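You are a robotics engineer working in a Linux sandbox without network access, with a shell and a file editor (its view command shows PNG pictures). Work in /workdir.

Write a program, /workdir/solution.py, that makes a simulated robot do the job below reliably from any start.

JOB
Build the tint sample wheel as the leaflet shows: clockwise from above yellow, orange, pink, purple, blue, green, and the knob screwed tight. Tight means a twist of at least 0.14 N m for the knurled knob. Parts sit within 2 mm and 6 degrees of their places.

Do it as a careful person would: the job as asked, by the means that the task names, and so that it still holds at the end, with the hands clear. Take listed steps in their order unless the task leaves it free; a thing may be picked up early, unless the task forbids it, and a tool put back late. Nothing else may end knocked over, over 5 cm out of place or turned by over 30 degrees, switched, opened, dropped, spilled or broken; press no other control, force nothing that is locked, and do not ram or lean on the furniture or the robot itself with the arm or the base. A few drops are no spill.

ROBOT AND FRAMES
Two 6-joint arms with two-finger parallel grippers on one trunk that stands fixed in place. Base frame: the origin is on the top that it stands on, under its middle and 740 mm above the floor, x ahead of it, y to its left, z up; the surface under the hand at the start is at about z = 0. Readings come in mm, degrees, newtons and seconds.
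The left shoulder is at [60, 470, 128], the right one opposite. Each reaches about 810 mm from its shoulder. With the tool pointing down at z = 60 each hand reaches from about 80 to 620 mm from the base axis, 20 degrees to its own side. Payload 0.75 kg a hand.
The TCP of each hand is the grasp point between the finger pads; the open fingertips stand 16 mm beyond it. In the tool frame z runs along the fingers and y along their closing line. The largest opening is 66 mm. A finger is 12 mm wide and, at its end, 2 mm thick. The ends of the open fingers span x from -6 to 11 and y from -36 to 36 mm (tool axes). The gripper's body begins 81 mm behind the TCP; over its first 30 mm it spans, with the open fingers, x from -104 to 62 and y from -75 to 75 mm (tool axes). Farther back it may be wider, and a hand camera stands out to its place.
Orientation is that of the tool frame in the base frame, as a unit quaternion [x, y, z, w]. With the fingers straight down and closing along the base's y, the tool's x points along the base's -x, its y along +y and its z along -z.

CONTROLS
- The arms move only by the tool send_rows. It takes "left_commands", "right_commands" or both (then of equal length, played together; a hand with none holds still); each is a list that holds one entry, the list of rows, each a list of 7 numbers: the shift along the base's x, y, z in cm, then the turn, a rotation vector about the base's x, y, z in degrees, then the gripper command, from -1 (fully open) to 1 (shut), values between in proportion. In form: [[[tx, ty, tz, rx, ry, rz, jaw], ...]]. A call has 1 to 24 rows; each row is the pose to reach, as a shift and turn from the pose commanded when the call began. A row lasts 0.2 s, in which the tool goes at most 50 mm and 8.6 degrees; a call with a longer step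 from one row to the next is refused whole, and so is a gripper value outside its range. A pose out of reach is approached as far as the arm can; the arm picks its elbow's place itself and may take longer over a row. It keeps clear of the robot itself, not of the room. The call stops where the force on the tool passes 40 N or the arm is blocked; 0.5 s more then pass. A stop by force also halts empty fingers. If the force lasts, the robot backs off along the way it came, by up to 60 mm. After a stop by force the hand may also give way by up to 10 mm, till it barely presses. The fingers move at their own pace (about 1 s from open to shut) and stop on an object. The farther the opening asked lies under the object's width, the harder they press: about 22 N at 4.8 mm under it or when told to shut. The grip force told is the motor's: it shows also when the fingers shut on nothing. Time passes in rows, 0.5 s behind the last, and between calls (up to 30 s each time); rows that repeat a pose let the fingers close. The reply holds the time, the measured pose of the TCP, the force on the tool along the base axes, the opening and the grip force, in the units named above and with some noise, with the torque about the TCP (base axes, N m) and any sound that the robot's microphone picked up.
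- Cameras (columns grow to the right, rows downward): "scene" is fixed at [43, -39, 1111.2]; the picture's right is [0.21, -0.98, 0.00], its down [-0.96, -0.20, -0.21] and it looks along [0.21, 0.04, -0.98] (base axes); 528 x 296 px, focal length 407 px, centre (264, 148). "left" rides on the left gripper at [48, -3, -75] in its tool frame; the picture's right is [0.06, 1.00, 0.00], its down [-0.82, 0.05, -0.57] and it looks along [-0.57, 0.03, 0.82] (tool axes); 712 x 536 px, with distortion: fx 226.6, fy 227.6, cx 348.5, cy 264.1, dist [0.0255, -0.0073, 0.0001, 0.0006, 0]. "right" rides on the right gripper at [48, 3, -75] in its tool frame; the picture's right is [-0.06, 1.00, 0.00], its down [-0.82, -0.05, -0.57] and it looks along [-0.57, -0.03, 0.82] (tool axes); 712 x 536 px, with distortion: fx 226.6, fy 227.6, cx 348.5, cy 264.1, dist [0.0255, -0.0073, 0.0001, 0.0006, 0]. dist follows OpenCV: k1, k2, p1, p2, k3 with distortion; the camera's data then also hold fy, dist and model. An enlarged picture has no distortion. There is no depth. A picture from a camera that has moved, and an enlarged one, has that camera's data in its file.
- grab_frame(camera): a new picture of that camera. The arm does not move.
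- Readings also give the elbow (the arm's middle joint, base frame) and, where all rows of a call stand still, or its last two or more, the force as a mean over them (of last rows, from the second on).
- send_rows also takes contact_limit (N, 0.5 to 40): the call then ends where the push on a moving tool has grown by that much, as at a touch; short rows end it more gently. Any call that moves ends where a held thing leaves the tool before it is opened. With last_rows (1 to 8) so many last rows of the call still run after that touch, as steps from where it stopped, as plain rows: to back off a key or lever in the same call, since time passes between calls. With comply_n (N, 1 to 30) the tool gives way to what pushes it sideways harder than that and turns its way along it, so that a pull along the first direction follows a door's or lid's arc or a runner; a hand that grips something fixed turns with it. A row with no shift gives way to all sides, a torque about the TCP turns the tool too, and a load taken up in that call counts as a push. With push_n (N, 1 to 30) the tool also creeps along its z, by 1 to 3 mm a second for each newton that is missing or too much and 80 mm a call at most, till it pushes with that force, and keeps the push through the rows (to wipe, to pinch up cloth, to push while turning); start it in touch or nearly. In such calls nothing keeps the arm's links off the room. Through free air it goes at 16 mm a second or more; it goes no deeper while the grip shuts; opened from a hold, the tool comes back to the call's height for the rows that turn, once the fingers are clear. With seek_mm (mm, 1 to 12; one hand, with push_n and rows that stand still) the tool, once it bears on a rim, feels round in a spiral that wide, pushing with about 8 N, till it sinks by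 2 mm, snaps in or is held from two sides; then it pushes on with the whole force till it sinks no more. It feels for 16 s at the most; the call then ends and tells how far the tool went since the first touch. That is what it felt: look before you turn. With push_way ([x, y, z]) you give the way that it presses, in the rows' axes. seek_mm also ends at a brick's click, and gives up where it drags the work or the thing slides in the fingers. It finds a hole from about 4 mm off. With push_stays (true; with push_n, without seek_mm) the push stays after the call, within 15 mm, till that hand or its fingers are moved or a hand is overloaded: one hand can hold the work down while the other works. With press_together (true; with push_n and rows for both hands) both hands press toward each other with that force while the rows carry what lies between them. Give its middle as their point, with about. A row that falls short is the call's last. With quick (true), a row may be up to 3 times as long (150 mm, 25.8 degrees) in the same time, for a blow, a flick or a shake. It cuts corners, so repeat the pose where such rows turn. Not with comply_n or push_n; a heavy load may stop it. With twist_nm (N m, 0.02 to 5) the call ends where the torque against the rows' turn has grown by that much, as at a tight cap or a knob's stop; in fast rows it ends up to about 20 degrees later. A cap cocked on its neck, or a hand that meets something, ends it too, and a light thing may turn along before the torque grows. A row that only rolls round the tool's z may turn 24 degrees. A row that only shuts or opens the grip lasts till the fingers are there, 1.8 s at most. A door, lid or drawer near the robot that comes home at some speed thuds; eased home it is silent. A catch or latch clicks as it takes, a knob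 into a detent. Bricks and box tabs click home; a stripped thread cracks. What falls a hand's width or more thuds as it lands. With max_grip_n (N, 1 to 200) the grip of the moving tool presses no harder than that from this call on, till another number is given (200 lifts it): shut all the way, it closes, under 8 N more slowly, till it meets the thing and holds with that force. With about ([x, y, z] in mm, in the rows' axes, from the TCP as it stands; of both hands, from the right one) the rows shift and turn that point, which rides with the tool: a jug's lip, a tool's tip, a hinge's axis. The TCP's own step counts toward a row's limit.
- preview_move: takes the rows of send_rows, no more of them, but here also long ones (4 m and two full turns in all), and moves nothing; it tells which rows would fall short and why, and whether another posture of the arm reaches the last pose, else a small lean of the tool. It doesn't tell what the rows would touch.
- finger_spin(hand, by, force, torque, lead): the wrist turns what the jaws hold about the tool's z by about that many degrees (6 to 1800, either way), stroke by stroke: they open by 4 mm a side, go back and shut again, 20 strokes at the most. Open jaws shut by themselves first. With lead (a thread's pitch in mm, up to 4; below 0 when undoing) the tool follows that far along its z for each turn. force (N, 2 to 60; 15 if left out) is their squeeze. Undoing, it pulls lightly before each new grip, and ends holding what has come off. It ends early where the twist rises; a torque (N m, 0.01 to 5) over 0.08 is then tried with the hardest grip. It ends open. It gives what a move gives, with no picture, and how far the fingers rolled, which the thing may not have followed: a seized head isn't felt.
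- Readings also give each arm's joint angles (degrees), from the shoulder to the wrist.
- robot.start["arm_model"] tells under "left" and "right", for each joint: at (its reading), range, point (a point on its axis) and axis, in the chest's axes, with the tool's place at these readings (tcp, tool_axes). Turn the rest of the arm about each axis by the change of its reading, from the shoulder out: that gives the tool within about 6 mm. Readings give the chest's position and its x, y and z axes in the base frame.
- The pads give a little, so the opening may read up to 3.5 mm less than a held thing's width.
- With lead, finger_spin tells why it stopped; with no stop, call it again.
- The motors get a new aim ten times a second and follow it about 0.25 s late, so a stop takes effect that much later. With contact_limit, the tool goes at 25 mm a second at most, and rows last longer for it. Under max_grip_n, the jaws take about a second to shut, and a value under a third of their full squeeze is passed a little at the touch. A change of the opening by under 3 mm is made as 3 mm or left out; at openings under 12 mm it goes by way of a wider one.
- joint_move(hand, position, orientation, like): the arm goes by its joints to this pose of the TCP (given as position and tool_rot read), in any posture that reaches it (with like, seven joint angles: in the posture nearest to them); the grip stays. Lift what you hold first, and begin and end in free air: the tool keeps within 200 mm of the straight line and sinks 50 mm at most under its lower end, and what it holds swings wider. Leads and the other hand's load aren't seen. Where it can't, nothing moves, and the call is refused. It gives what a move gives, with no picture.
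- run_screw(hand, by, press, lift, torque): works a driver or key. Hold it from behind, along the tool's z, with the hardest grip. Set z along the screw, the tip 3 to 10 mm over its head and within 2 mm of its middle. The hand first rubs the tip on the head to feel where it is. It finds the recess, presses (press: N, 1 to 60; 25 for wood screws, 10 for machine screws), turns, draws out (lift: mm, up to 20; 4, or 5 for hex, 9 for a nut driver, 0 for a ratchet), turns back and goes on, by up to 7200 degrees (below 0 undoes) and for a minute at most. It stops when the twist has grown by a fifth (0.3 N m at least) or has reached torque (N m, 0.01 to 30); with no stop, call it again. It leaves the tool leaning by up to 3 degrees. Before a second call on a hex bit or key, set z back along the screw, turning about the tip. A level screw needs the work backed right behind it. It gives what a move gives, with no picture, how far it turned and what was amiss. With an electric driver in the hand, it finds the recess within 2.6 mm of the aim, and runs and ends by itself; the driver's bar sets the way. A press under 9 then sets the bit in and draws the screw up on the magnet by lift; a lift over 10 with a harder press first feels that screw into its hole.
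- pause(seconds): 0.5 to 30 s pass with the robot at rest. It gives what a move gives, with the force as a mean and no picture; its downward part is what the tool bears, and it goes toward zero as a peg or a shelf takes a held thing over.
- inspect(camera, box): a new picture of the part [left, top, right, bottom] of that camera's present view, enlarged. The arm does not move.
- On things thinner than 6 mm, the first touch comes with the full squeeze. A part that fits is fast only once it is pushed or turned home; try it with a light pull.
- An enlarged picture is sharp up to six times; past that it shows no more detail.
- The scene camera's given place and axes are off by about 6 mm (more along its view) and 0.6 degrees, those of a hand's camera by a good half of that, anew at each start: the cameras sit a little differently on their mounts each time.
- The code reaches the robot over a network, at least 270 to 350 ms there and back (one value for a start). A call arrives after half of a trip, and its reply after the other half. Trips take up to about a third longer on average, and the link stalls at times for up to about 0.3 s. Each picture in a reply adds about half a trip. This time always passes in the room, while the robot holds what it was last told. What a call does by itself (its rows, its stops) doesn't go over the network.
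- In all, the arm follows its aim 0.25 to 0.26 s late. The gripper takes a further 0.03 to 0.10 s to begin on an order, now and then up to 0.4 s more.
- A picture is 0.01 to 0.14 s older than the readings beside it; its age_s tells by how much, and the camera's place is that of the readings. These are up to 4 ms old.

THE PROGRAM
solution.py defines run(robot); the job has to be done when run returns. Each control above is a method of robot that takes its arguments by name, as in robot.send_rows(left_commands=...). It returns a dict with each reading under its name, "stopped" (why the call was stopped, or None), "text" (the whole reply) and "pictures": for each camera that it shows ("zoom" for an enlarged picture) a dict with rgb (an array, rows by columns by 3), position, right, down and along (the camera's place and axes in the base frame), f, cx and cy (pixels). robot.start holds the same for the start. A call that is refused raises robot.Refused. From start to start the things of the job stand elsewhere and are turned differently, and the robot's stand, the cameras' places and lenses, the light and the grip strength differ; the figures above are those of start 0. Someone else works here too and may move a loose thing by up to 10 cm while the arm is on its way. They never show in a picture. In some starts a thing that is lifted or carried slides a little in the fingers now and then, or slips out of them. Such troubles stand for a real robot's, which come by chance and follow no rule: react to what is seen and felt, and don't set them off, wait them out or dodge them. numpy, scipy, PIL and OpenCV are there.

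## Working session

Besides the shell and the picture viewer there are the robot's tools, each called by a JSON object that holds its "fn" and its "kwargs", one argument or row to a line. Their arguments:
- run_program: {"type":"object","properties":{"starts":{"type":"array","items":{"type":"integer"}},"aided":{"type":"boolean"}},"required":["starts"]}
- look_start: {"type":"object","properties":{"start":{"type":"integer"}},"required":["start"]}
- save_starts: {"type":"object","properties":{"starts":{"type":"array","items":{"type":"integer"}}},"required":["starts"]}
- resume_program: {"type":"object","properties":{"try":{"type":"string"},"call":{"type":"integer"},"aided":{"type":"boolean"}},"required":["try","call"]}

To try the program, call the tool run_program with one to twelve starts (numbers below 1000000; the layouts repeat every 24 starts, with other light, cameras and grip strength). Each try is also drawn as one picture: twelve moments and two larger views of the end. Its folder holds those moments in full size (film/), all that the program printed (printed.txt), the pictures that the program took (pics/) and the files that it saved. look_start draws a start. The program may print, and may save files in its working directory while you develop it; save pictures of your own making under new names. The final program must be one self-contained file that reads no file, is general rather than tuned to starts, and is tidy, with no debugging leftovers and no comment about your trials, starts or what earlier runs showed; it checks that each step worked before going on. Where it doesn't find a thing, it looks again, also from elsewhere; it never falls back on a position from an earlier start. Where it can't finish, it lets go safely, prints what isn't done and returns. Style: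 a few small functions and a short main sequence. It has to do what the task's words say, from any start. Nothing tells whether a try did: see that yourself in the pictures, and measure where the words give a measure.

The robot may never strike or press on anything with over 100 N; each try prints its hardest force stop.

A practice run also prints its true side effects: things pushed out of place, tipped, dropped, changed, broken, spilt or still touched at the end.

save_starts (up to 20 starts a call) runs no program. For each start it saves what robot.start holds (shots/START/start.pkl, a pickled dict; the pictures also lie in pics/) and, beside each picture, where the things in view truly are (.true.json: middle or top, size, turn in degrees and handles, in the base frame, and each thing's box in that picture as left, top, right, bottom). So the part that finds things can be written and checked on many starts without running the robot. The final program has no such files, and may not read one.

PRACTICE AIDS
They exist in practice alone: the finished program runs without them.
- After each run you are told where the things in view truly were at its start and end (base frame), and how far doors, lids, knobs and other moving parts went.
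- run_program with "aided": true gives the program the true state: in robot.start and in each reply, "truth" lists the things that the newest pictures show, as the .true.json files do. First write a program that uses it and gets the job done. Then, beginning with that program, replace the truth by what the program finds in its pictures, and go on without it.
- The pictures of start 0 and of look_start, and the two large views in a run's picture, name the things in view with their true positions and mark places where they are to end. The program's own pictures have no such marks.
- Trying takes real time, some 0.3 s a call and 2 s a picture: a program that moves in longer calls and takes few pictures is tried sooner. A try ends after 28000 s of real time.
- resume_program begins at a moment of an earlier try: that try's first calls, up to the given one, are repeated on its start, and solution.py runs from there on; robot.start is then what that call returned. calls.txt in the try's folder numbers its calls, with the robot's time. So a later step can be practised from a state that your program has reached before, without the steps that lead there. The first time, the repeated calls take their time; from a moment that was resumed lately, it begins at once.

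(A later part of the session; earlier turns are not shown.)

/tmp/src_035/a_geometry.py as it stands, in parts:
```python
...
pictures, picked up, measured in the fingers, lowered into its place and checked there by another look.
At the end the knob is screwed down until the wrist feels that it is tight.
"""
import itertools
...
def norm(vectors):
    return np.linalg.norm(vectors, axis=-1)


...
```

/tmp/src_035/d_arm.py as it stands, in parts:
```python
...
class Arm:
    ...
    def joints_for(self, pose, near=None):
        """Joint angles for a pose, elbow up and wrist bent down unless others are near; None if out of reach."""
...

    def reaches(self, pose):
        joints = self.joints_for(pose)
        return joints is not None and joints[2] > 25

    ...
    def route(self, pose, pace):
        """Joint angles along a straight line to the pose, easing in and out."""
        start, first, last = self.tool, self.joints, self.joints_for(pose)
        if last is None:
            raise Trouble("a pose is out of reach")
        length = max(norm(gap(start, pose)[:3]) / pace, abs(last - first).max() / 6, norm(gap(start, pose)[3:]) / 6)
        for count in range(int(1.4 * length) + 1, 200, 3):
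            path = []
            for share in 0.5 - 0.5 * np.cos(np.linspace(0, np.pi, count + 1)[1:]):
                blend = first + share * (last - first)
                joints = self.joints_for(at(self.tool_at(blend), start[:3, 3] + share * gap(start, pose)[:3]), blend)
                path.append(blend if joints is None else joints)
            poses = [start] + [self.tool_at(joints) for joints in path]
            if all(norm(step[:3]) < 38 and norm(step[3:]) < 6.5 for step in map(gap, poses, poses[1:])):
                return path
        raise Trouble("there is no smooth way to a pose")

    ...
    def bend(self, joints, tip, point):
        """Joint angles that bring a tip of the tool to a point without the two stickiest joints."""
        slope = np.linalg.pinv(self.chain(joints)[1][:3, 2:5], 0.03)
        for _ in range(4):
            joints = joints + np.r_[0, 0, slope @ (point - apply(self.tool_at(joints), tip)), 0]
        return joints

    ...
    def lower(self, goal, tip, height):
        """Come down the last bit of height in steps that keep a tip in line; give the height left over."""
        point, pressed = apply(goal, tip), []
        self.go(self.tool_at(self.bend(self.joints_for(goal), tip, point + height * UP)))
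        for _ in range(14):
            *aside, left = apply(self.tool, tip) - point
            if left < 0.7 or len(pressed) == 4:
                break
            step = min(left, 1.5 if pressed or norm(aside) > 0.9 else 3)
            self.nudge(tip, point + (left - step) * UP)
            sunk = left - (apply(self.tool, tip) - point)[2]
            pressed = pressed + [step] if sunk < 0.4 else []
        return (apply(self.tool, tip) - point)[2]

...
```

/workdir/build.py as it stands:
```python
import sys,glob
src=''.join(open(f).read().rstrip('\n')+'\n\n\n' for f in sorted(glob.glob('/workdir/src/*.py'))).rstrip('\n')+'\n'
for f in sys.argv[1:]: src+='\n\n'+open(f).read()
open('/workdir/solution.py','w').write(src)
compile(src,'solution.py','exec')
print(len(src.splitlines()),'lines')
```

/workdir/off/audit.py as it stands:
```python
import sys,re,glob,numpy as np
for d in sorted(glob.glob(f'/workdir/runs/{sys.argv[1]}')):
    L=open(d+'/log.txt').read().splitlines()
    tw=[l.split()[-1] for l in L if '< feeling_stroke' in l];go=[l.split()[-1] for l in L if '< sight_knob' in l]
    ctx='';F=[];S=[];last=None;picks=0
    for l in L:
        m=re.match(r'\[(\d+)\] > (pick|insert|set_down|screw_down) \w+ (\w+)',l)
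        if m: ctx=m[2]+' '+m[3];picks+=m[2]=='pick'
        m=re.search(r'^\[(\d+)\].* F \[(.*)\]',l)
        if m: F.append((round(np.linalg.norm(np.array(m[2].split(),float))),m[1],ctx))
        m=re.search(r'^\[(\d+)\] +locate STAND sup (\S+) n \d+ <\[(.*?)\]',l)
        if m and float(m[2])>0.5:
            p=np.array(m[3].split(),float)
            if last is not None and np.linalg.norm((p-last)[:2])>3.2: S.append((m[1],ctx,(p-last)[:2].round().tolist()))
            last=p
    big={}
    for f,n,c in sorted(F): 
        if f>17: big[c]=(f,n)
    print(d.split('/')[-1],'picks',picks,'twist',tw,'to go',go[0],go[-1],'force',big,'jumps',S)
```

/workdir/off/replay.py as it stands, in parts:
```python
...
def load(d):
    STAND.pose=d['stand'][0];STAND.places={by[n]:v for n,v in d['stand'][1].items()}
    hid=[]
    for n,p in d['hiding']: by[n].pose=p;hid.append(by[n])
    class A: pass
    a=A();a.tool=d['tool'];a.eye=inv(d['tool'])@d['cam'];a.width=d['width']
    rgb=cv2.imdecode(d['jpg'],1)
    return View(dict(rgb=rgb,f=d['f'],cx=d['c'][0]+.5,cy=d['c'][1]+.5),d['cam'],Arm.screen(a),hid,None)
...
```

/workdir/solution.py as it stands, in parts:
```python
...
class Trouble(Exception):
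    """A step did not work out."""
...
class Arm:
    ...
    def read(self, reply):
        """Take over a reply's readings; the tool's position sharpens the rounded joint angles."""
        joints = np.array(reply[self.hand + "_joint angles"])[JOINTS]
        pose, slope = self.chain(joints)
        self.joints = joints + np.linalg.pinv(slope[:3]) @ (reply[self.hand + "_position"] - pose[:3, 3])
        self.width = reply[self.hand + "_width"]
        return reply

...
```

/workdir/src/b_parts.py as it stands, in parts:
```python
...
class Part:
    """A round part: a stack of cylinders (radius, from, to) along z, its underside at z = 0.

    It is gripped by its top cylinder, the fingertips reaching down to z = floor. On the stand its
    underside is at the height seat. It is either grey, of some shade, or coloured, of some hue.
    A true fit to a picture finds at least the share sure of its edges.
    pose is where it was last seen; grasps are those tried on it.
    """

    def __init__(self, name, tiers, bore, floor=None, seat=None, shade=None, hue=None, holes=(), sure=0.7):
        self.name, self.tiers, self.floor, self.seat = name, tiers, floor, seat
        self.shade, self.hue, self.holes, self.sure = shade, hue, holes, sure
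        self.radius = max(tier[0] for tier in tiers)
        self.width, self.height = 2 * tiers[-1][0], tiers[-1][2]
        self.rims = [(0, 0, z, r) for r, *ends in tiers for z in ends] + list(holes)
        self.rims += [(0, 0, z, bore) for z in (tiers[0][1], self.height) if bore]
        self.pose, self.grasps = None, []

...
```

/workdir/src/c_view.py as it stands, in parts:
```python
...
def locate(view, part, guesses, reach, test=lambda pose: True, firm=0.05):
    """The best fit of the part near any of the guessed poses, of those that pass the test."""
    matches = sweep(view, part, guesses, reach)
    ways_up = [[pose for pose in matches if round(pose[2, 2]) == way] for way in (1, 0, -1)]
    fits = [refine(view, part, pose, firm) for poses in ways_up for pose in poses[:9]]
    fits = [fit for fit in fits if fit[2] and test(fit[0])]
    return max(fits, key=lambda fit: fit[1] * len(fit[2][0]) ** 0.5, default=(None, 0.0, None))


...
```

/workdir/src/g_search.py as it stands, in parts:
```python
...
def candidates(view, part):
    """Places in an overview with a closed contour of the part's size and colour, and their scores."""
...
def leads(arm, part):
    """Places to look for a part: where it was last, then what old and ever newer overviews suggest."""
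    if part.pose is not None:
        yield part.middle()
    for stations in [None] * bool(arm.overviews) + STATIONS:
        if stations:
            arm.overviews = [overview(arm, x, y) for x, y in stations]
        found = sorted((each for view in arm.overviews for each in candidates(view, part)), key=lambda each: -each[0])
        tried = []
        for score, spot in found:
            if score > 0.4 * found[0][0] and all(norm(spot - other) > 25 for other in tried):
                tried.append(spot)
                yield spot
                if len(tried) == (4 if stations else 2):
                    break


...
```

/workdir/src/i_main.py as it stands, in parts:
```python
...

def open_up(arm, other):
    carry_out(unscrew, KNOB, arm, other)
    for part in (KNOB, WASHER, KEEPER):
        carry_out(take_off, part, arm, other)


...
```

```bash
cd /workdir; python3 off/audit.py '041*' 2>&1 | cut -c1-250; for s in 55 56 57 58; do awk '/< feeling_stroke/{buf=""} {buf=buf"\n"$0} END{print buf}' runs/041_start$s/log.txt | grep "locate.* lens sup\|locate STAND" | awk '{for(i=1;i<=NF;i++) if($i=="sup") printf "%s ", $(i+1)} END{print ""}'; done; grep -v '^\[[0-9]*\]        ' runs/041_start57/log.txt | grep "locate spacer\|locate nylon\|! find\|DROP spacer\|DROP nylon\|> find .*\(sleeve\|washer\)" | cut -c1-130
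```

```text
041_start55 picks 23 twist ['0.29'] to go 8.08 0.26 force {} jumps [('1124', 'screw_down knurled', [3.0, -8.0])]
041_start56 picks 20 twist ['0.05', '0.14', '0.22'] to go 7.75 -0.24 force {} jumps [('1076', 'screw_down knurled', [2.0, -4.0])]
041_start57 picks 24 twist ['0.08', '0.19', '0.27'] to go 7.38 0.28 force {} jumps []
041_start58 picks 20 twist ['0.29'] to go 7.87 0.10 force {} jumps []
0.63 0.99 0.63 0.89 0.63 0.93 0.64 0.83 0.64 1.00 0.65 0.98 
0.77 0.97 0.67 0.99 0.66 0.84 0.78 0.87 0.78 0.91 0.64 0.99 
0.63 0.99 0.62 0.97 0.71 0.90 0.64 0.84 0.72 0.94 0.74 0.98 
0.61 0.94 0.72 0.88 0.71 0.97 0.65 0.98 0.72 0.96 0.65 0.95 
[51] > find left spacer sleeve
[63]    locate spacer sleeve sup 0.95 n 86 <[253.21 157.4   11.7 ] z[-0.01  0.    1.  ]> 
[69]    locate spacer sleeve sup 0.96 n 90 <[253.3  157.6   11.12] z[0.01 0.01 1.  ]> d [ 0.09  0.2  -0.58 -0.3   0.93 -0.  ]
[80]    DROP spacer sleeve at [268.4  123.5  135.27]
[86] > find left spacer sleeve
[91]    locate spacer sleeve sup 0.00 n 0 None 
[104]    locate spacer sleeve sup 0.35 n 31 <[478.06 316.26  44.58] z[-0.33  0.58 -0.74]> 
[109]    locate spacer sleeve sup 0.38 n 36 <[387.15 396.08  15.33] z[ 0.51 -0.29  0.81]> 
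[123]    locate spacer sleeve sup 0.44 n 38 <[396.22 390.01  40.86] z[-0.56 -0.3  -0.77]> 
[129]    locate spacer sleeve sup 0.34 n 32 <[475.37 331.18  24.53] z[ 0.31 -0.56  0.77]> 
[134]    locate spacer sleeve sup 0.37 n 33 <[440.76 385.45  24.74] z[ 0.99 -0.08  0.13]> 
[134] ! find Trouble('it was not found')
[139] > find left spacer sleeve
[143]    locate spacer sleeve sup 0.00 n 0 None 
[149]    locate spacer sleeve sup 0.44 n 41 <[397.98 388.08  37.77] z[-0.68 -0.04 -0.73]> 
[154]    locate spacer sleeve sup 0.30 n 27 <[481.54 317.36  41.52] z[-0.52  0.4  -0.76]> 
[167]    locate spacer sleeve sup 0.42 n 39 <[480.38 323.58  48.65] z[-0.69 -0.11 -0.72]> 
[171]    locate spacer sleeve sup 0.34 n 33 <[474.49 327.93  19.32] z[ 0.41 -0.38  0.83]> 
[175]    locate spacer sleeve sup 0.38 n 35 <[398.73 389.85  32.98] z[-0.5   0.28 -0.82]> 
[180]    locate spacer sleeve sup 0.36 n 10 <[366.59 -54.89  53.18] z[ 0.9  -0.42 -0.09]> 
[195]    locate spacer sleeve sup 0.42 n 38 <[389.71 396.63  27.9 ] z[-0.31 -0.5   0.81]> 
[200]    locate spacer sleeve sup 0.35 n 33 <[483.16 318.62  37.4 ] z[-0.36  0.4  -0.84]> 
[205]    locate spacer sleeve sup 0.38 n 35 <[447.08 381.49  18.42] z[ 0.65 -0.09  0.76]> 
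[205] ! find Trouble('it was not found')
[210] > find left spacer sleeve
[215]    locate spacer sleeve sup 0.00 n 0 None 
[220]    locate spacer sleeve sup 0.36 n 33 <[383.59 392.69  21.08] z[ 0.64 -0.16  0.75]> 
[225]    locate spacer sleeve sup 0.27 n 25 <[467.86 325.73  50.39] z[ 0.12  0.34 -0.93]> 
[239]    locate spacer sleeve sup 0.37 n 34 <[481.53 318.92  45.01] z[-0.63 -0.06 -0.77]> 
[245]    locate spacer sleeve sup 0.41 n 38 <[389.49 396.77  28.15] z[-0.34 -0.46  0.82]> 
[259]    locate spacer sleeve sup 0.46 n 40 <[394.57 394.5   44.78] z[-0.58 -0.38 -0.72]> 
[264]    locate spacer sleeve sup 0.37 n 34 <[451.48 390.49  24.2 ] z[ 0.33 -0.57  0.75]> 
[269]    locate spacer sleeve sup 0.37 n 23 <[470.86 304.85  19.39] z[0.73 0.68 0.12]> 
[269] ! find Trouble('it was not found')
[274] > find right spacer sleeve
[278]    locate spacer sleeve sup 0.18 n 16 <[246.56  97.7   29.52] z[-0.26  0.44  0.86]> 
[284]    locate spacer sleeve sup 0.44 n 36 <[ 421.33 -247.56   25.01] z[ 0.24  0.35 -0.9 ]> 
[297]    locate spacer sleeve sup 0.96 n 54 <[120.49  86.16  13.13] z[ 1.    0.02 -0.02]> 
[305]    locate spacer sleeve sup 0.93 n 88 <[120.18  86.1   11.85] z[ 1.    0.01 -0.01]> d [-0.31 -0.06 -1.28  0.   -0.6  -0.75]
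[318]    locate spacer sleeve sup 0.99 n 75 <[120.51  88.98 120.69] z[ 1.    0.01 -0.02]> d [ 0.79  2.12  1.63 -0.07  0.31  0.2 ]
[337] > find right spacer sleeve
[342]    locate spacer sleeve sup 0.98 n 90 <[ 222.13 -131.46   22.08] z[-0.01 -0.02 -1.  ]> 
[348]    locate spacer sleeve sup 0.99 n 88 <[ 221.76 -131.32   21.89] z[-0.   -0.02 -1.  ]> d [-0.37  0.14 -0.19 -0.44 -0.07  0. 
[359]    locate spacer sleeve sup 0.96 n 77 <[367.92 -45.86 114.32] z[0.   0.02 1.  ]> d [-1.82  0.78  2.37 -0.65  0.56 -0.06]
[376]    locate spacer sleeve sup 0.91 n 72 <[367.56 -48.43  15.06] z[-0.   -0.01  1.  ]> d [-0.19 -0.65  1.03  0.09 -0.18 -0.  ]
[1031] > find right nylon washer
[1045]    locate nylon washer sup 0.98 n 80 <[ 428.27 -338.96   21.94] z[-0.01  0.   -1.  ]> 
[1052]    locate nylon washer sup 0.93 n 67 <[ 428.09 -338.75   20.89] z[-0.01 -0.01 -1.  ]> d [-0.17  0.21 -1.04 -0.72 -0.17  0.0
[1065]    DROP nylon washer at [367.01 -44.   124.78]
[1072] > find right nylon washer
[1075]    locate nylon washer sup 0.59 n 30 <[367.1  -50.44  71.43] z[ 0.27  0.09 -0.96]> 
[1086]    locate nylon washer sup 0.00 n 0 None 
[1091]    locate nylon washer sup 0.37 n 31 <[ 478.37 -401.38   28.78] z[ 0.36 -0.15  0.92]> 
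[1096]    locate nylon washer sup 0.00 n 0 None 
[1109]    locate nylon washer sup 0.41 n 34 <[ 482.64 -405.72    6.71] z[0.54 0.01 0.84]> 
[1113]    locate nylon washer sup 0.00 n 0 None 
[1116]    locate nylon washer sup 0.32 n 24 <[ 381.19 -112.97   58.8 ] z[-0.33  0.54  0.77]> 
[1119]    locate nylon washer sup 0.00 n 0 None 
[1119] ! find Trouble('it was not found')
[1122] > find right nylon washer
[1125]    locate nylon washer sup 0.00 n 0 None 
[1129]    locate nylon washer sup 0.41 n 34 <[ 483.32 -406.72    4.99] z[0.53 0.09 0.84]> 
[1133]    locate nylon washer sup 0.00 n 0 None 
[1144]    locate nylon washer sup 0.00 n 0 None 
[1148]    locate nylon washer sup 0.40 n 33 <[ 485.44 -408.43    1.  ] z[0.37 0.39 0.85]> 
[1152]    locate nylon washer sup 0.26 n 14 <[ 296.51 -112.58   61.32] z[0.82 0.5  0.29]> 
[1165]    locate nylon washer sup 0.42 n 33 <[ 482.67 -406.79   21.07] z[-0.47 -0.07 -0.88]> 
[1169]    locate nylon washer sup 0.00 n 0 None 
[1172]    locate nylon washer sup 0.33 n 13 <[ 385.22 -140.26   52.09] z[-0.24  0.97  0.11]> 
[1175]    locate nylon washer sup 0.33 n 13 <[ 369.66 -114.99   63.37] z[ 0.88 -0.48  0.02]> 
[1175] ! find Trouble('it was not found')
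[1178] > find right nylon washer
[1181]    locate nylon washer sup 0.00 n 0 None 
[1185]    locate nylon washer sup 0.41 n 33 <[ 478.87 -407.72   33.04] z[-0.38 -0.09 -0.92]> 
[1189]    locate nylon washer sup 0.00 n 0 None 
[1200]    locate nylon washer sup 0.00 n 0 None 
[1204]    locate nylon washer sup 0.43 n 35 <[ 479.92 -413.51   27.21] z[0.28 0.25 0.93]> 
[1209]    locate nylon washer sup 0.57 n 26 <[ 325.62 -136.31   86.88] z[0.1  0.98 0.17]> 
[1212]    locate nylon washer sup 0.00 n 0 None 
[1226]    locate nylon washer sup 0.41 n 33 <[ 476.58 -407.81   29.2 ] z[0.39 0.05 0.92]> 
[1230]    locate nylon washer sup 0.00 n 0 None 
[1233]    locate nylon washer sup 0.33 n 24 <[ 381.28 -112.88   57.88] z[-0.38  0.51  0.77]> 
[1233] ! find Trouble('it was not found')
[1239] > find left nylon washer
[1242]    locate nylon washer sup 0.46 n 31 <[362.48 -39.92  88.73] z[ 0.18 -0.25 -0.95]> 
[1246]    locate nylon washer sup 0.53 n 18 <[456.44 350.77  22.61] z[-0.81 -0.19 -0.55]> 
[1251]    locate nylon washer sup 0.59 n 26 <[434.1  368.24  10.9 ] z[-0.23  0.96  0.18]> 
[1256]    locate nylon washer sup 0.59 n 26 <[420.25 370.4   10.81] z[ 0.23 -0.97 -0.04]> 
[1262]    locate nylon washer sup 0.27 n 22 <[553.03 155.49  18.53] z[ 0.37 -0.18 -0.91]> 
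[1275]    locate nylon washer sup 0.94 n 74 <[270.94 171.97  16.71] z[ 0. -0. -1.]> 
[1281]    locate nylon washer sup 0.96 n 78 <[270.75 171.63  16.57] z[ 0. -0. -1.]> d [-0.2  -0.34 -0.14  0.1   0.15  0.  ]
[1291]    locate nylon washer sup 0.90 n 56 <[369.85 -48.97 116.3 ] z[ 0.02 -0.06  1.  ]> d [-1.34  0.86  3.66  1.83  1.29  0.05]
[1309]    locate nylon washer sup 1.00 n 71 <[367.31 -47.9   69.49] z[0.   0.01 1.  ]> d [-0.13  0.19  0.11 -0.48  0.38 -0.  ]
```

```bash
cd /workdir && python3 - <<'EOF'
def sub(f,a,b):
    s=open(f).read(); assert s.count(a)==1,(f,a,s.count(a)); open(f,'w').write(s.replace(a,b))
sub('src/g_search.py','''        found = sorted((each for view in arm.overviews for each in candidates(view, part)), key=lambda each: -each[0])
        tried = []
''','''        found = [(score * 0.5 ** sum(norm(spot - old) < 25 for old in part.false_leads), spot)
                 for view in arm.overviews for score, spot in candidates(view, part)]
        found.sort(key=lambda each: -each[0])
        tried = []
''')
sub('src/g_search.py','''                yield spot
                if len(tried)''','''                yield spot
                part.false_leads.append(spot)
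                if len(tried)''')
sub('src/b_parts.py','''    pose is where it was last seen; grasps are those tried on it.
''','''    pose is where it was last seen, false_leads where it was sought in vain; grasps are those tried on it.
''')
sub('src/b_parts.py','self.pose, self.grasps = None, []','self.pose, self.false_leads, self.grasps = None, [], []')
sub('src/a_geometry.py','''At the end the knob is screwed down until the wrist feels that it is tight.
''','''The knob is screwed down until the wrist feels that it is tight. If a last look finds a part out of its
place, the knob, washer and keeper come off again and the part is put back.
''')
sub('src/c_view.py','''    """The best fit of the part near any of the guessed poses, of those that pass the test."""''','''    """The best fit near any of the guessed poses, of those that pass the test; each way up gets its chance."""''')
sub('src/i_main.py','''def open_up(arm, other):
''','''def open_up(arm, other):
    """Undo the knob and put it aside with the washer and the keeper."""
''')
EOF
python3 build.py; awk 'length>120{print FILENAME": "FNR}' solution.py; python3 -m pyflakes solution.py 2>&1 | head; grep -n "open(\|pickle\|truth\|/workdir\|print(" solution.py; grep -n "#" solution.py | cut -c1-150; sed -n '/the job$/,$p' solution.py
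```

```text
1246 lines
python3.13: No module named pyflakes
1192:            print(f"{part.name}: {trouble}")
1231:        print("A part has left its place under the knob.")
1241:        print(f"Stopped: {trouble}. Not fitted: {', '.join(missing)}.")
18:CHANCE = np.random.default_rng(0)  # varies the choices, so that a second attempt differs from the first
25:# ---------------------------------------------------------------- geometry
26:# A pose is a 4 x 4 matrix; lengths are in mm and angles in degrees.
88:# ---------------------------------------------------------------- the parts
185:HOLES = 64 * compass(np.arange(0, -360, -60))  # clockwise from above
194:KNOB = Part("knurled knob", [(8.5, 0, 5), (13.75, 5, 15)], 4.3, floor=5, seat=82.4, shade=0.6)  # before it is turned
201:# ---------------------------------------------------------------- pictures
236:        seen = np.unique(cells, return_index=True)[1]  # a rim seen edge-on counts no more than any other line
295:    coarse = [9, 9, 7, 5, 4] if part is WHEEL else []  # a small tilt moves the wheel's rim a long way
339:# ---------------------------------------------------------------- the arms
341:JOINTS = [0, 1, 3, 4, 5, 6]  # of the seven angles read, those that move
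342:SLACK = np.array([0.3, 0.6, 0.3, 0.2, 0.15, 0.3])  # how far friction keeps each joint behind its aim
357:        self.errors = np.zeros(15)  # of the six joints, the camera's mount (6) and the base (height, two tilts)
358:        self.shift = np.zeros(3)  # makes both arms agree on where the foot is
360:        self.held, self.load = None, None  # the part in the fingers, and its pose in the tool's frame
361:        self.lean = 20 if hand == "left" else 0  # of the hand while it calibrates
363:        self.aim = self.chain(self.joints)[0]  # the commanded pose
443:        return not re.search(r"short: row [\d, ]*[56]", verdict)  # rows 5 and 6 are the two poses
571:# ---------------------------------------------------------------- calibration
573:# The views of the foot: distance, shift to the side, and the hand's lean, roll and spin.
576:USUAL_ERRORS = np.r_[0.01, [2] * 5, [4] * 3, [0.5] * 3, 3, 0.6, 0.6]  # the size to expect of each of Arm.errors
636:# ---------------------------------------------------------------- choosing poses
638:CROSSING = 140  # the height at which a hand carries a part clear of the post
639:BODY = np.array([(-104, -75, -135), (62, 75, -81)])  # the gripper's body, from corner to corner
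715:# ---------------------------------------------------------------- finding the parts
718:            [(380, 470), (350, 310), (230, 170), (330, 120)]]  # x, and y towards the arm's own side
789:    flat, tilted = [0, 9, 18] + [36, 44, 54, 70, 82] * on_stand, [0, 12] + [44] * on_stand  # the heights it may rest at
811:    if 0.3 < support < part.sure:  # a fit that began far off may settle only on a second go
867:# ---------------------------------------------------------------- handling the parts
869:PAD = np.array([2.5, 0, 11])  # the middle of the pads that comes to bear, in the tool's frame
871:                    for x in (-4 - 0.3 * back, 10 + 0.42 * back)])  # points along their edges
993:    poses, costs = [part.grasps[-1]], [400]  # failing all else, it goes back where it was lifted
1074:# ---------------------------------------------------------------- screwing the knob down
1076:TIGHT = 0.14  # N m
1078:SCREWED_DOWN = 74.6  # the height of the knob's underside when it bears on the washer
1079:STROKE = 160  # the wrist turns from -STROKE to STROKE
1080:PINCH = 8 * UP  # where the middle of the knurled rim is held, in the tool's frame
1081:RIM = 10 * UP  # that middle, in the knob's frame
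1144:        if to_go < 1.3 and sum(twist for twist in twists if twist > TIGHT) > 1.5 * TIGHT:  # once amply, or twice
1166:# ---------------------------------------------------------------- the job
# ---------------------------------------------------------------- the job

def back_off(arm):
    """Put down whatever the hand holds, and raise it."""
    if arm.held and arm.width > 8:
        set_down(arm, arm.held)
    elif arm.held:
        arm.held.pose = frame(resting(arm.tool[:3, 3]) - arm.held.middle(np.eye(4)))
        arm.held, arm.overviews = None, []
    if arm.jaw > 0.9:
        arm.open_to(arm.width + 16)
    travel(arm, above(arm, arm.tool))


def carry_out(step, part, arm, other):
    """Do a step, starting afresh after each mishap; the other arm gets a turn, too."""
    for attempt, (worker, idler) in enumerate([(arm, other)] * 4 + [(other, arm), (arm, other)] * 2):
        try:
            if attempt:
                back_off(idler)
                back_off(worker)
            park(idler)
            if attempt:
                find_stand(worker)
            return step(worker, part) or attempt > 0
        except (Trouble, arm.robot.Refused) as trouble:
            print(f"{part.name}: {trouble}")
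    raise Trouble(f"the {part.name} could not be fitted")


def fit_lenses(arm, other):
    """Go round the wheel until a whole round finds every lens in its hole."""
    for _ in range(4):
        if not any([carry_out(fit, lens, arm, other) for lens in LENSES]):
            return
    raise Trouble("the lenses do not stay in their holes")


def close_up(arm, other):
    """Put the keeper, washer and knob on and tighten; tell whether all is still in place beneath the knob."""
    for part in (KEEPER, WASHER, KNOB):
        carry_out(fit, part, arm, other)
    carry_out(screw_down, KNOB, arm, other)
    return KNOB.pose[2, 3] > SCREWED_DOWN - WASHER.height / 2 and all(is_seated(arm, lens) for lens in LENSES)


def open_up(arm, other):
    """Undo the knob and put it aside with the washer and the keeper."""
    carry_out(unscrew, KNOB, arm, other)
    for part in (KNOB, WASHER, KEEPER):
        carry_out(take_off, part, arm, other)


def build(left, right):
    for arm, other in ((right, left), (left, right)):
        park(other)
        prepare(arm)
    for part in (SLEEVE, WHEEL):
        carry_out(fit, part, left, right)
    for attempt in range(3):
        if attempt:
            open_up(right, left)
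        fit_lenses(right, left)
        if close_up(right, left):
            return park(right)
        print("A part has left its place under the knob.")
    raise Trouble("the parts do not stay in their places")


def run(robot):
    left, right = Arm(robot, "left"), Arm(robot, "right")
    try:
        build(left, right)
    except (Trouble, robot.Refused) as trouble:
        missing = [part.name for part in PARTS if part not in STAND.places]
        print(f"Stopped: {trouble}. Not fitted: {', '.join(missing)}.")
        for arm in (left, right):
            try:
                back_off(arm)
            except (Trouble, robot.Refused):
                arm.open_to(66)
```

```bash
cd /workdir && python3 - <<'EOF'
def sub(f,a,b):
    s=open(f).read(); assert s.count(a)==1,(f,a,s.count(a)); open(f,'w').write(s.replace(a,b))
A='src/d_arm.py'
sub(A,'''    def reaches(self, pose):''','''    def joints_needed(self, pose):
        joints = self.joints_for(pose)
        if joints is None:
            raise Trouble("a pose is out of reach")
        return joints

    def reaches(self, pose):''')
sub(A,'''self.joints, self.joints_for(pose)
        if last is None:
            raise Trouble("a pose is out of reach")
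''','''self.joints, self.joints_needed(pose)
''')
sub(A,'self.bend(self.joints_for(goal), tip','self.bend(self.joints_needed(goal), tip')
EOF
python3 build.py; cp solution.py /tmp/clean_v1.py; python3 - <<'EOF'
import ast,builtins
src=open('/workdir/solution.py').read(); t=ast.parse(src)
defs=[n.name for n in ast.walk(t) if isinstance(n,(ast.FunctionDef,ast.ClassDef))]+[x.id for n in t.body if isinstance(n,ast.Assign) for x in n.targets if isinstance(x,ast.Name)]
used={n.id for n in ast.walk(t) if isinstance(n,ast.Name) and isinstance(n.ctx,ast.Load)}|{n.attr for n in ast.walk(t) if isinstance(n,ast.Attribute)}
print('unused:',[d for d in defs if d not in used])
EOF
```

```text
1250 lines
unused: ['run', '__init__', '__init__', '__init__', '__init__']
```

{"fn": "run_program", "kwargs": {
  "starts": [12,13,14,15,16,17]
}}

```text
start 12: the program ran to its end; ended at 1342 s after 796 calls; force stops 0; side effects: none; picture: runs/042_start12/film.png
truly, at the start (base frame, mm): spacer sleeve middle [237.0, 141.0, 23.0], turned 125.0 degrees; lens wheel middle [242.0, 326.0, 25.0], turned 11.0 degrees; yellow sample lens middle [348.0, -332.0, 21.0], turned -80.0 degrees; orange sample lens middle [224.0, -234.0, 16.0], turned 164.0 degrees; pink sample lens middle [324.0, -418.0, 21.0], turned -67.0 degrees; purple sample lens middle [252.0, -445.0, 16.0], turned 147.0 degrees; blue sample lens middle [410.0, -461.0, 15.0], turned 121.0 degrees; green sample lens middle [258.0, -330.0, 21.0], turned 85.0 degrees; keeper disc middle [424.0, -249.0, 20.0], turned -80.0 degrees; nylon washer middle [441.0, -340.0, 22.0], turned -80.0 degrees; knurled knob middle [494.0, -425.0, 20.0], turned -29.0 degrees; right tint wheel parts board middle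 [367.0, -328.0, 12.0], turned -80.0 degrees; left tint wheel parts board middle [288.0, 277.0, 12.0], turned -77.0 degrees; wheel foot middle [359.0, -45.0, 45.0], turned -90.0 degrees; red tape gun middle [273.0, 829.0, 29.0], turned 10.0 degrees
truly, at the end (base frame, mm): lens wheel middle [355.0, -41.0, 45.0], turned 10.0 degrees; yellow sample lens middle [415.0, -63.0, 45.0], turned -86.0 degrees; orange sample lens middle [367.0, -105.0, 45.0], turned 49.0 degrees; pink sample lens middle [306.0, -83.0, 45.0], turned -82.0 degrees; purple sample lens middle [294.0, -20.0, 45.0], turned -87.0 degrees; blue sample lens middle [343.0, 21.0, 45.0], turned -167.0 degrees; green sample lens middle [403.0, 0.0, 45.0], turned 142.0 degrees; keeper disc middle [355.0, -41.0, 62.0], turned -70.0 degrees; knurled knob middle [355.0, -41.0, 83.0], turned 67.0 degrees; right tint wheel parts board middle [365.0, -329.0, 12.0], turned -79.0 degrees; left tint wheel parts board middle [288.0, 277.0, 12.0], turned -77.0 degrees

start 13: the program ran to its end; ended at 1296 s after 756 calls; force stops 0; side effects: none; picture: runs/042_start13/film.png
truly, at the start (base frame, mm): spacer sleeve middle [148.0, 136.0, 12.0], turned -76.0 degrees; lens wheel middle [312.0, 204.0, 27.0], turned -78.0 degrees; yellow sample lens middle [297.0, -302.0, 21.0], turned -93.0 degrees; orange sample lens middle [198.0, -408.0, 21.0], turned -145.0 degrees; pink sample lens middle [311.0, -412.0, 21.0], turned 112.0 degrees; purple sample lens middle [145.0, -271.0, 9.0], turned -111.0 degrees; blue sample lens middle [449.0, -404.0, 15.0], turned 122.0 degrees; green sample lens middle [147.0, -204.0, 9.0], turned -6.0 degrees; keeper disc middle [391.0, -240.0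, 20.0], turned -93.0 degrees; nylon washer middle [386.0, -332.0, 22.0], turned -93.0 degrees; knurled knob middle [307.0, -224.0, 20.0], turned -47.0 degrees; right tint wheel parts board middle [317.0, -304.0, 12.0], turned -93.0 degrees; left tint wheel parts board middle [298.0, 183.0, 12.0], turned -78.0 degrees; red tape gun middle [223.0, 829.0, 29.0], turned 10.0 degrees
truly, at the end (base frame, mm): lens wheel middle [306.0, -38.0, 45.0], turned -81.0 degrees; yellow sample lens middle [369.0, -28.0, 45.0], turned -91.0 degrees; orange sample lens middle [347.0, -88.0, 45.0], turned 137.0 degrees; pink sample lens middle [283.0, -98.0, 45.0], turned 71.0 degrees; purple sample lens middle [242.0, -49.0, 45.0], turned -107.0 degrees; blue sample lens middle [265.0, 12.0, 45.0], turned 142.0 degrees; green sample lens middle [328.0, 22.0, 45.0], turned -41.0 degrees; keeper disc middle [306.0, -38.0, 62.0], turned -44.0 degrees; knurled knob middle [306.0, -38.0, 83.0], turned -72.0 degrees; right tint wheel parts board middle [317.0, -304.0, 12.0], turned -93.0 degrees; left tint wheel parts board middle [296.0, 184.0, 12.0], turned -78.0 degrees
blue lens: stopped in row 3 (right hand): the held thing left the tool; the commanded pose is now the measured one

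start 14: the program ran to its end; ended at 1211 s after 680 calls; force stops 0; side effects: none; picture: runs/042_start14/film.png
truly, at the start (base frame, mm): spacer sleeve middle [198.0, 102.0, 23.0], turned 86.0 degrees; lens wheel middle [339.0, 148.0, 25.0], turned 20.0 degrees; yellow sample lens middle [279.0, -318.0, 21.0], turned -86.0 degrees; orange sample lens middle [208.0, -223.0, 21.0], turned 111.0 degrees; pink sample lens middle [278.0, -428.0, 21.0], turned 95.0 degrees; purple sample lens middle [118.0, -335.0, 9.0], turned -82.0 degrees; blue sample lens middle [274.0, -240.0, 21.0], turned -86.0 degrees; green sample lens middle [188.0, -359.0, 21.0], turned 2.0 degrees; keeper disc middle [365.0, -244.0, 20.0], turned -86.0 degrees; nylon washer middle [370.0, -337.0, 22.0], turned -86.0 degrees; knurled knob middle [380.0, -425.0, 20.0], turned 71.0 degrees; right tint wheel parts board middle [299.0, -316.0, 12.0], turned -86.0 degrees; left tint wheel parts board middle [289.0, 183.0, 12.0], turned -76.0 degrees; wheel foot middle [309.0, -45.0, 45.0], turned -90.0 degrees; tint wheel leaflet middle [575.0, -100.0, 133.0], turned -90.0 degrees
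truly, at the end (base frame, mm): lens wheel middle [309.0, -45.0, 45.0], turned 17.0 degrees; yellow sample lens middle [371.0, -59.0, 45.0], turned -110.0 degrees; orange sample lens middle [328.0, -106.0, 45.0], turned 59.0 degrees; pink sample lens middle [265.0, -92.0, 45.0], turned 69.0 degrees; purple sample lens middle [246.0, -31.0, 45.0], turned -5.0 degrees; blue sample lens middle [289.0, 16.0, 45.0], turned -36.0 degrees; green sample lens middle [352.0, 2.0, 45.0], turned 82.0 degrees; keeper disc middle [309.0, -45.0, 62.0], turned -70.0 degrees; nylon washer middle [309.0, -45.0, 72.0], turned -100.0 degrees; knurled knob middle [309.0, -45.0, 83.0], turned 40.0 degrees; right tint wheel parts board middle [296.0, -316.0, 12.0], turned -88.0 degrees; left tint wheel parts board middle [289.0, 183.0, 12.0], turned -76.0 degrees; tint wheel leaflet middle [575.0, -100.0, 133.0], turned -90.0 degrees
blue lens: it is no longer where it was

start 15: the program ran to its end; ended at 683 s after 337 calls; force stops 0; side effects: none; picture: runs/042_start15/film.png
truly, at the start (base frame, mm): spacer sleeve middle [171.0, 112.0, 11.0], turned -6.0 degrees; lens wheel middle [329.0, 398.0, 21.0], turned -91.0 degrees; yellow sample lens middle [418.0, -415.0, 21.0], turned 39.0 degrees; orange sample lens middle [240.0, -266.0, 21.0], turned 119.0 degrees; pink sample lens middle [303.0, -422.0, 21.0], turned -96.0 degrees; purple sample lens middle [174.0, -387.0, 9.0], turned 42.0 degrees; blue sample lens middle [321.0, -206.0, 21.0], turned 47.0 degrees; green sample lens middle [270.0, -327.0, 21.0], turned -83.0 degrees; keeper disc middle [422.0, -240.0, 20.0], turned -83.0 degrees; nylon washer middle [434.0, -332.0, 22.0], turned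 -83.0 degrees; knurled knob middle [486.0, -378.0, 20.0], turned -78.0 degrees; right tint wheel parts board middle [361.0, -316.0, 12.0], turned -83.0 degrees; left tint wheel parts board middle [344.0, 273.0, 12.0], turned -93.0 degrees; red tape gun middle [273.0, 829.0, 29.0], turned 10.0 degrees; wheel foot middle [359.0, -45.0, 45.0], turned -90.0 degrees
truly, at the end (base frame, mm): 
yellow lens: stopped in row 4 (right hand): the held thing left the tool; the commanded pose is now the measured one
yellow lens: there is no room for the hand
yellow lens: there is no room for the hand
yellow lens: there is no room for the hand
yellow lens: it was not found
yellow lens: there is no room for the hand
yellow lens: it was not found
yellow lens: there is no room for the hand
Stopped: the yellow lens could not be fitted. Not fitted: yellow lens, orange lens, pink lens, purple lens, blue lens, green lens, keeper disc, nylon washer, knurled knob.

start 16: the program ran to its end; ended at 1161 s after 669 calls; force stops 0; side effects: none; picture: runs/042_start16/film.png
truly, at the start (base frame, mm): spacer sleeve middle [149.0, 194.0, 11.0], turned 126.0 degrees; lens wheel middle [306.0, 333.0, 25.0], turned -4.0 degrees; yellow sample lens middle [249.0, -364.0, 21.0], turned 15.0 degrees; orange sample lens middle [221.0, -293.0, 21.0], turned -159.0 degrees; pink sample lens middle [359.0, -389.0, 21.0], turned -29.0 degrees; purple sample lens middle [143.0, -360.0, 9.0], turned -114.0 degrees; blue sample lens middle [294.0, -225.0, 21.0], turned -90.0 degrees; green sample lens middle [137.0, -222.0, 9.0], turned 167.0 degrees; keeper disc middle [384.0, -234.0, 20.0], turned -90.0 degrees; nylon washer middle [384.0, -327.0, 22.0], turned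 -90.0 degrees; knurled knob middle [295.0, -439.0, 10.0], turned -46.0 degrees; right tint wheel parts board middle [314.0, -303.0, 12.0], turned -90.0 degrees; left tint wheel parts board middle [325.0, 284.0, 12.0], turned -95.0 degrees; red tape gun middle [223.0, 829.0, 29.0], turned 10.0 degrees; wheel foot middle [309.0, -45.0, 45.0], turned -90.0 degrees
truly, at the end (base frame, mm): lens wheel middle [307.0, -40.0, 45.0], turned -20.0 degrees; yellow sample lens middle [370.0, -29.0, 45.0], turned -22.0 degrees; orange sample lens middle [347.0, -89.0, 45.0], turned -86.0 degrees; pink sample lens middle [284.0, -100.0, 45.0], turned 86.0 degrees; purple sample lens middle [244.0, -51.0, 45.0], turned -43.0 degrees; blue sample lens middle [265.0, 9.0, 45.0], turned -82.0 degrees; green sample lens middle [329.0, 20.0, 45.0], turned 171.0 degrees; keeper disc middle [307.0, -40.0, 62.0], turned -60.0 degrees; knurled knob middle [306.0, -40.0, 83.0], turned -15.0 degrees; right tint wheel parts board middle [322.0, -304.0, 12.0], turned -87.0 degrees; left tint wheel parts board middle [325.0, 284.0, 12.0], turned -95.0 degrees; tint wheel leaflet middle [558.0, -80.0, 133.0], turned -91.0 degrees

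start 17: the program ran to its end; ended at 1210 s after 758 calls; force stops 0; side effects: none; picture: runs/042_start17/film.png
truly, at the start (base frame, mm): spacer sleeve middle [136.0, 142.0, 11.0], turned 170.0 degrees; lens wheel middle [339.0, 163.0, 21.0], turned 170.0 degrees; yellow sample lens middle [289.0, -325.0, 21.0], turned -90.0 degrees; orange sample lens middle [224.0, -286.0, 21.0], turned 97.0 degrees; pink sample lens middle [259.0, -436.0, 21.0], turned 112.0 degrees; purple sample lens middle [138.0, -289.0, 9.0], turned -62.0 degrees; blue sample lens middle [289.0, -247.0, 21.0], turned -90.0 degrees; green sample lens middle [146.0, -212.0, 9.0], turned 3.0 degrees; keeper disc middle [379.0, -257.0, 20.0], turned -90.0 degrees; nylon washer middle [379.0, -350.0, 22.0], turned -90.0 degrees; knurled knob middle [319.0, -401.0, 20.0], turned -94.0 degrees; right tint wheel parts board middle [309.0, -325.0, 12.0], turned -90.0 degrees; left tint wheel parts board middle [305.0, 276.0, 12.0], turned -94.0 degrees
truly, at the end (base frame, mm): lens wheel middle [309.0, -44.0, 45.0], turned 165.0 degrees; yellow sample lens middle [371.0, -27.0, 45.0], turned -101.0 degrees; orange sample lens middle [355.0, -89.0, 45.0], turned 49.0 degrees; pink sample lens middle [293.0, -106.0, 45.0], turned 75.0 degrees; purple sample lens middle [248.0, -61.0, 45.0], turned -75.0 degrees; blue sample lens middle [263.0, 1.0, 45.0], turned -95.0 degrees; green sample lens middle [326.0, 18.0, 45.0], turned -62.0 degrees; keeper disc middle [309.0, -44.0, 62.0], turned -112.0 degrees; nylon washer middle [309.0, -43.0, 72.0], turned -105.0 degrees; knurled knob middle [309.0, -43.0, 83.0], turned -135.0 degrees; right tint wheel parts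 board middle [308.0, -325.0, 12.0], turned -90.0 degrees; left tint wheel parts board middle [305.0, 276.0, 12.0], turned -94.0 degrees
```

View /workdir/runs/042_start15/film.png

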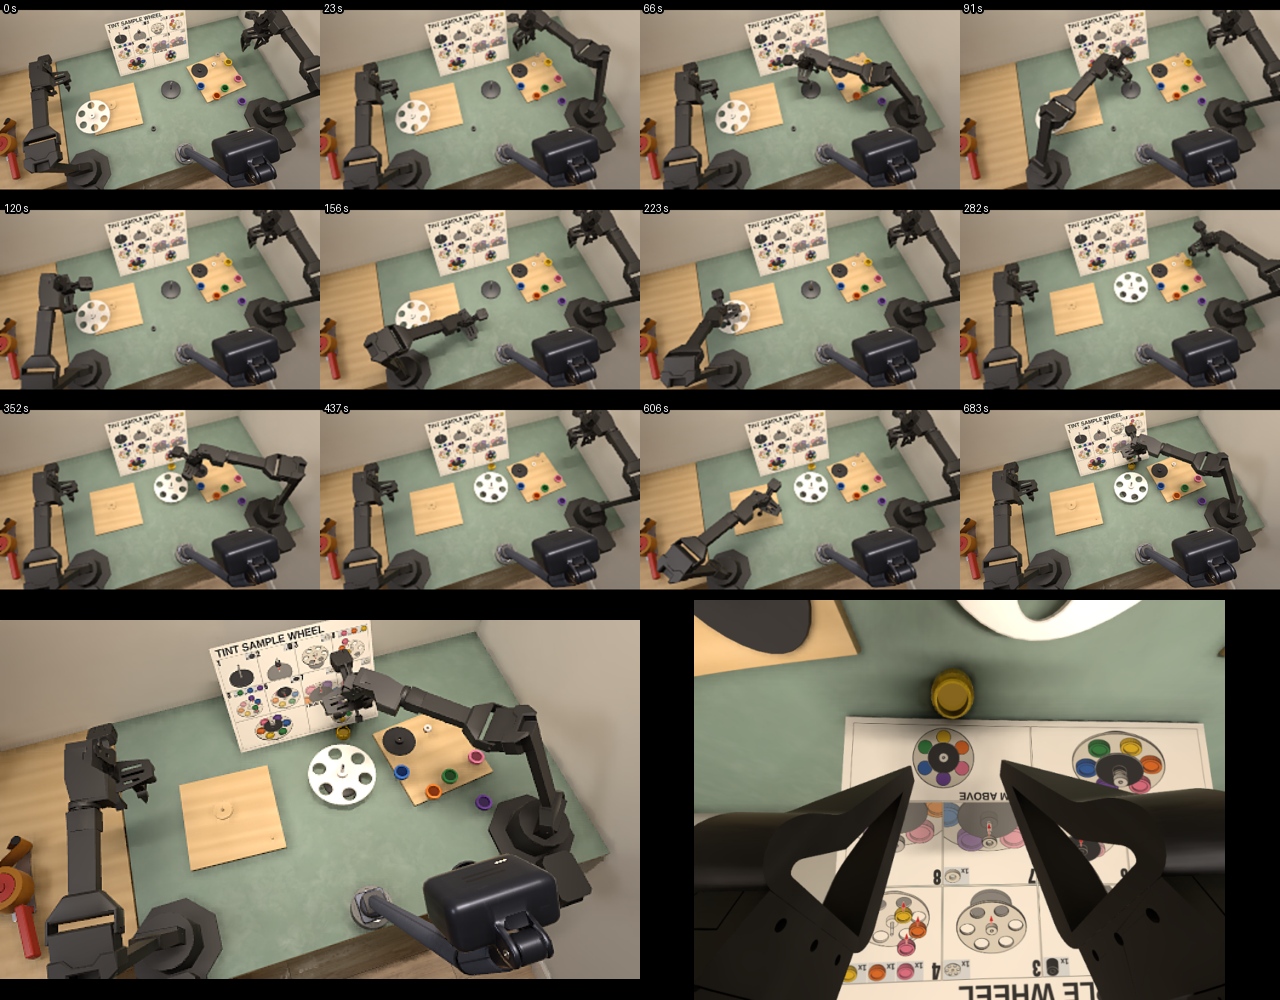

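```bash
cd /workdir; ls runs/042_start15/pics | grep -v json | tail -45 | tr '\n' ' '; grep -n -i "stop\|left the" runs/042_start15/calls.txt | head
```

```text
223_zoom.png 227_zoom.png 233_zoom.png 236_zoom.png 239_zoom.png 242_zoom.png 246_zoom.png 249_zoom.png 254_zoom.png 258_zoom.png 262_zoom.png 270_zoom.png 273_zoom.png 277_zoom.png 282_zoom.png 286_zoom.png 290_zoom.png 294_zoom.png 296_zoom.png 300_zoom.png 302_zoom.png 305_zoom.png 307_zoom.png 309_zoom.png 313_zoom.png 319_zoom.png 322_zoom.png 326_zoom.png 333_zoom.png 336_zoom.png 339_zoom.png 342_zoom.png 344_zoom.png 349_zoom.png 352_zoom.png 355_zoom.png 358_zoom.png 360_zoom.png 362_zoom.png 364_zoom.png 369_zoom.png 372_zoom.png 376_zoom.png 379_zoom.png 384_zoom.png 
```

```bash
cd /workdir && python3 - <<'EOF'
import glob,json
seen=set()
for f in sorted(glob.glob('shots/*/pics/*.true.json')):
    d=json.load(open(f)); d=d if isinstance(d,list) else d.get('things',d)
    for t in d:
        if 'leaflet' in t['name'] and f.split('/')[1] not in seen:
            seen.add(f.split('/')[1]); print(f.split('/')[1],{k:v for k,v in t.items() if k not in('box','name')})
EOF
sed -n '150,215p' runs/042_start15/calls.txt | awk '{printf "%s:%s:%s ",$1,$2,substr($4,1,4)}'; cat > dev/peek.py <<'EOF'
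def run(robot):
    for c in ('scene','right'):
        r=robot.grab_frame(camera=c)
        print([(t['name'],t['centre'],t['tilt'],t['yaw'],t.get('size')) for t in r['truth'] if any(w in t['name'] for w in('yellow','leaflet','wheel'))])
EOF
python3 build.py dev/peek.py
```

```text
2 {'centre': [579.0, -45.0, 133.0], 'size': [420.0, 193.0, 265.0], 'yaw': -90.0, 'tilt': 0, 'foot_top_z': [0.0, 265.0]}
51 {'centre': [581.0, -49.0, 133.0], 'size': [420.0, 193.0, 265.0], 'yaw': -90.0, 'tilt': 0, 'foot_top_z': [0.0, 265.0]}
6 {'centre': [632.0, -58.0, 133.0], 'size': [420.0, 193.0, 265.0], 'yaw': -91.0, 'tilt': 0, 'foot_top_z': [0.0, 265.0]}
8 {'centre': [628.0, -61.0, 133.0], 'size': [420.0, 193.0, 265.0], 'yaw': -91.0, 'tilt': 0, 'foot_top_z': [0.0, 265.0]}
150:294.5:send 151:294.9:insp 152:296.5:send 153:298.0:send 154:299.4:send 155:301.0:send 156:302.4:send 157:304.1:send 158:306.8:send 159:307.3:prev 160:311.3:send 161:313.0:send 162:313.4:prev 163:314.8:send 164:316.1:send 165:321.5:send 166:322.7:send 167:323.2:insp 168:325.7:prev 169:329.0:send 170:330.9:send 171:332.2:send 172:333.6:send 173:335.1:send 174:336.6:send 175:338.1:send 176:339.6:send 177:341.0:send 178:342.5:send 179:344.3:send 180:347.2:send 181:347.7:prev 182:351.7:send 183:355.6:send 184:355.9:insp 185:357.1:prev 186:360.4:send 187:360.8:insp 188:361.9:prev 189:364.9:send 190:366.2:send 191:366.6:insp 192:371.0:prev 193:372.2:send 194:376.1:send 195:377.4:send 196:377.8:insp 197:383.2:send 198:384.7:send 199:385.1:insp 200:386.5:send 201:389.1:send 202:389.6:insp 203:392.8:send 204:393.2:insp 205:396.8:prev 206:399.9:send 207:401.2:send 208:401.6:insp 209:404.0:prev 210:406.5:send 211:406.8:insp 212:408.0:prev 213:413.3:send 214:414.7:send 215:415.1:insp 1256 lines
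```

{"fn": "resume_program", "kwargs": {
  "try": "042_start15",
  "call": 215,
  "aided": true
}}

```text
start 15: the program ran to its end; ended at 416 s after 2 calls; force stops 0; side effects: none; picture: runs/043_start15/film.png
truly, at the start (base frame, mm): spacer sleeve middle [171.0, 112.0, 11.0], turned -6.0 degrees; lens wheel middle [329.0, 398.0, 21.0], turned -91.0 degrees; yellow sample lens middle [418.0, -415.0, 21.0], turned 39.0 degrees; orange sample lens middle [240.0, -266.0, 21.0], turned 119.0 degrees; pink sample lens middle [303.0, -422.0, 21.0], turned -96.0 degrees; purple sample lens middle [174.0, -387.0, 9.0], turned 42.0 degrees; blue sample lens middle [321.0, -206.0, 21.0], turned 47.0 degrees; green sample lens middle [270.0, -327.0, 21.0], turned -83.0 degrees; keeper disc middle [422.0, -240.0, 20.0], turned -83.0 degrees; nylon washer middle [434.0, -332.0, 22.0], turned -83.0 degrees; knurled knob middle [486.0, -378.0, 20.0], turned -78.0 degrees; right tint wheel parts board middle [361.0, -316.0, 12.0], turned -83.0 degrees; left tint wheel parts board middle [344.0, 273.0, 12.0], turned -93.0 degrees; red tape gun middle [273.0, 829.0, 29.0], turned 10.0 degrees; wheel foot middle [359.0, -45.0, 45.0], turned -90.0 degrees
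truly, at the end (base frame, mm): 
[]
[]
```

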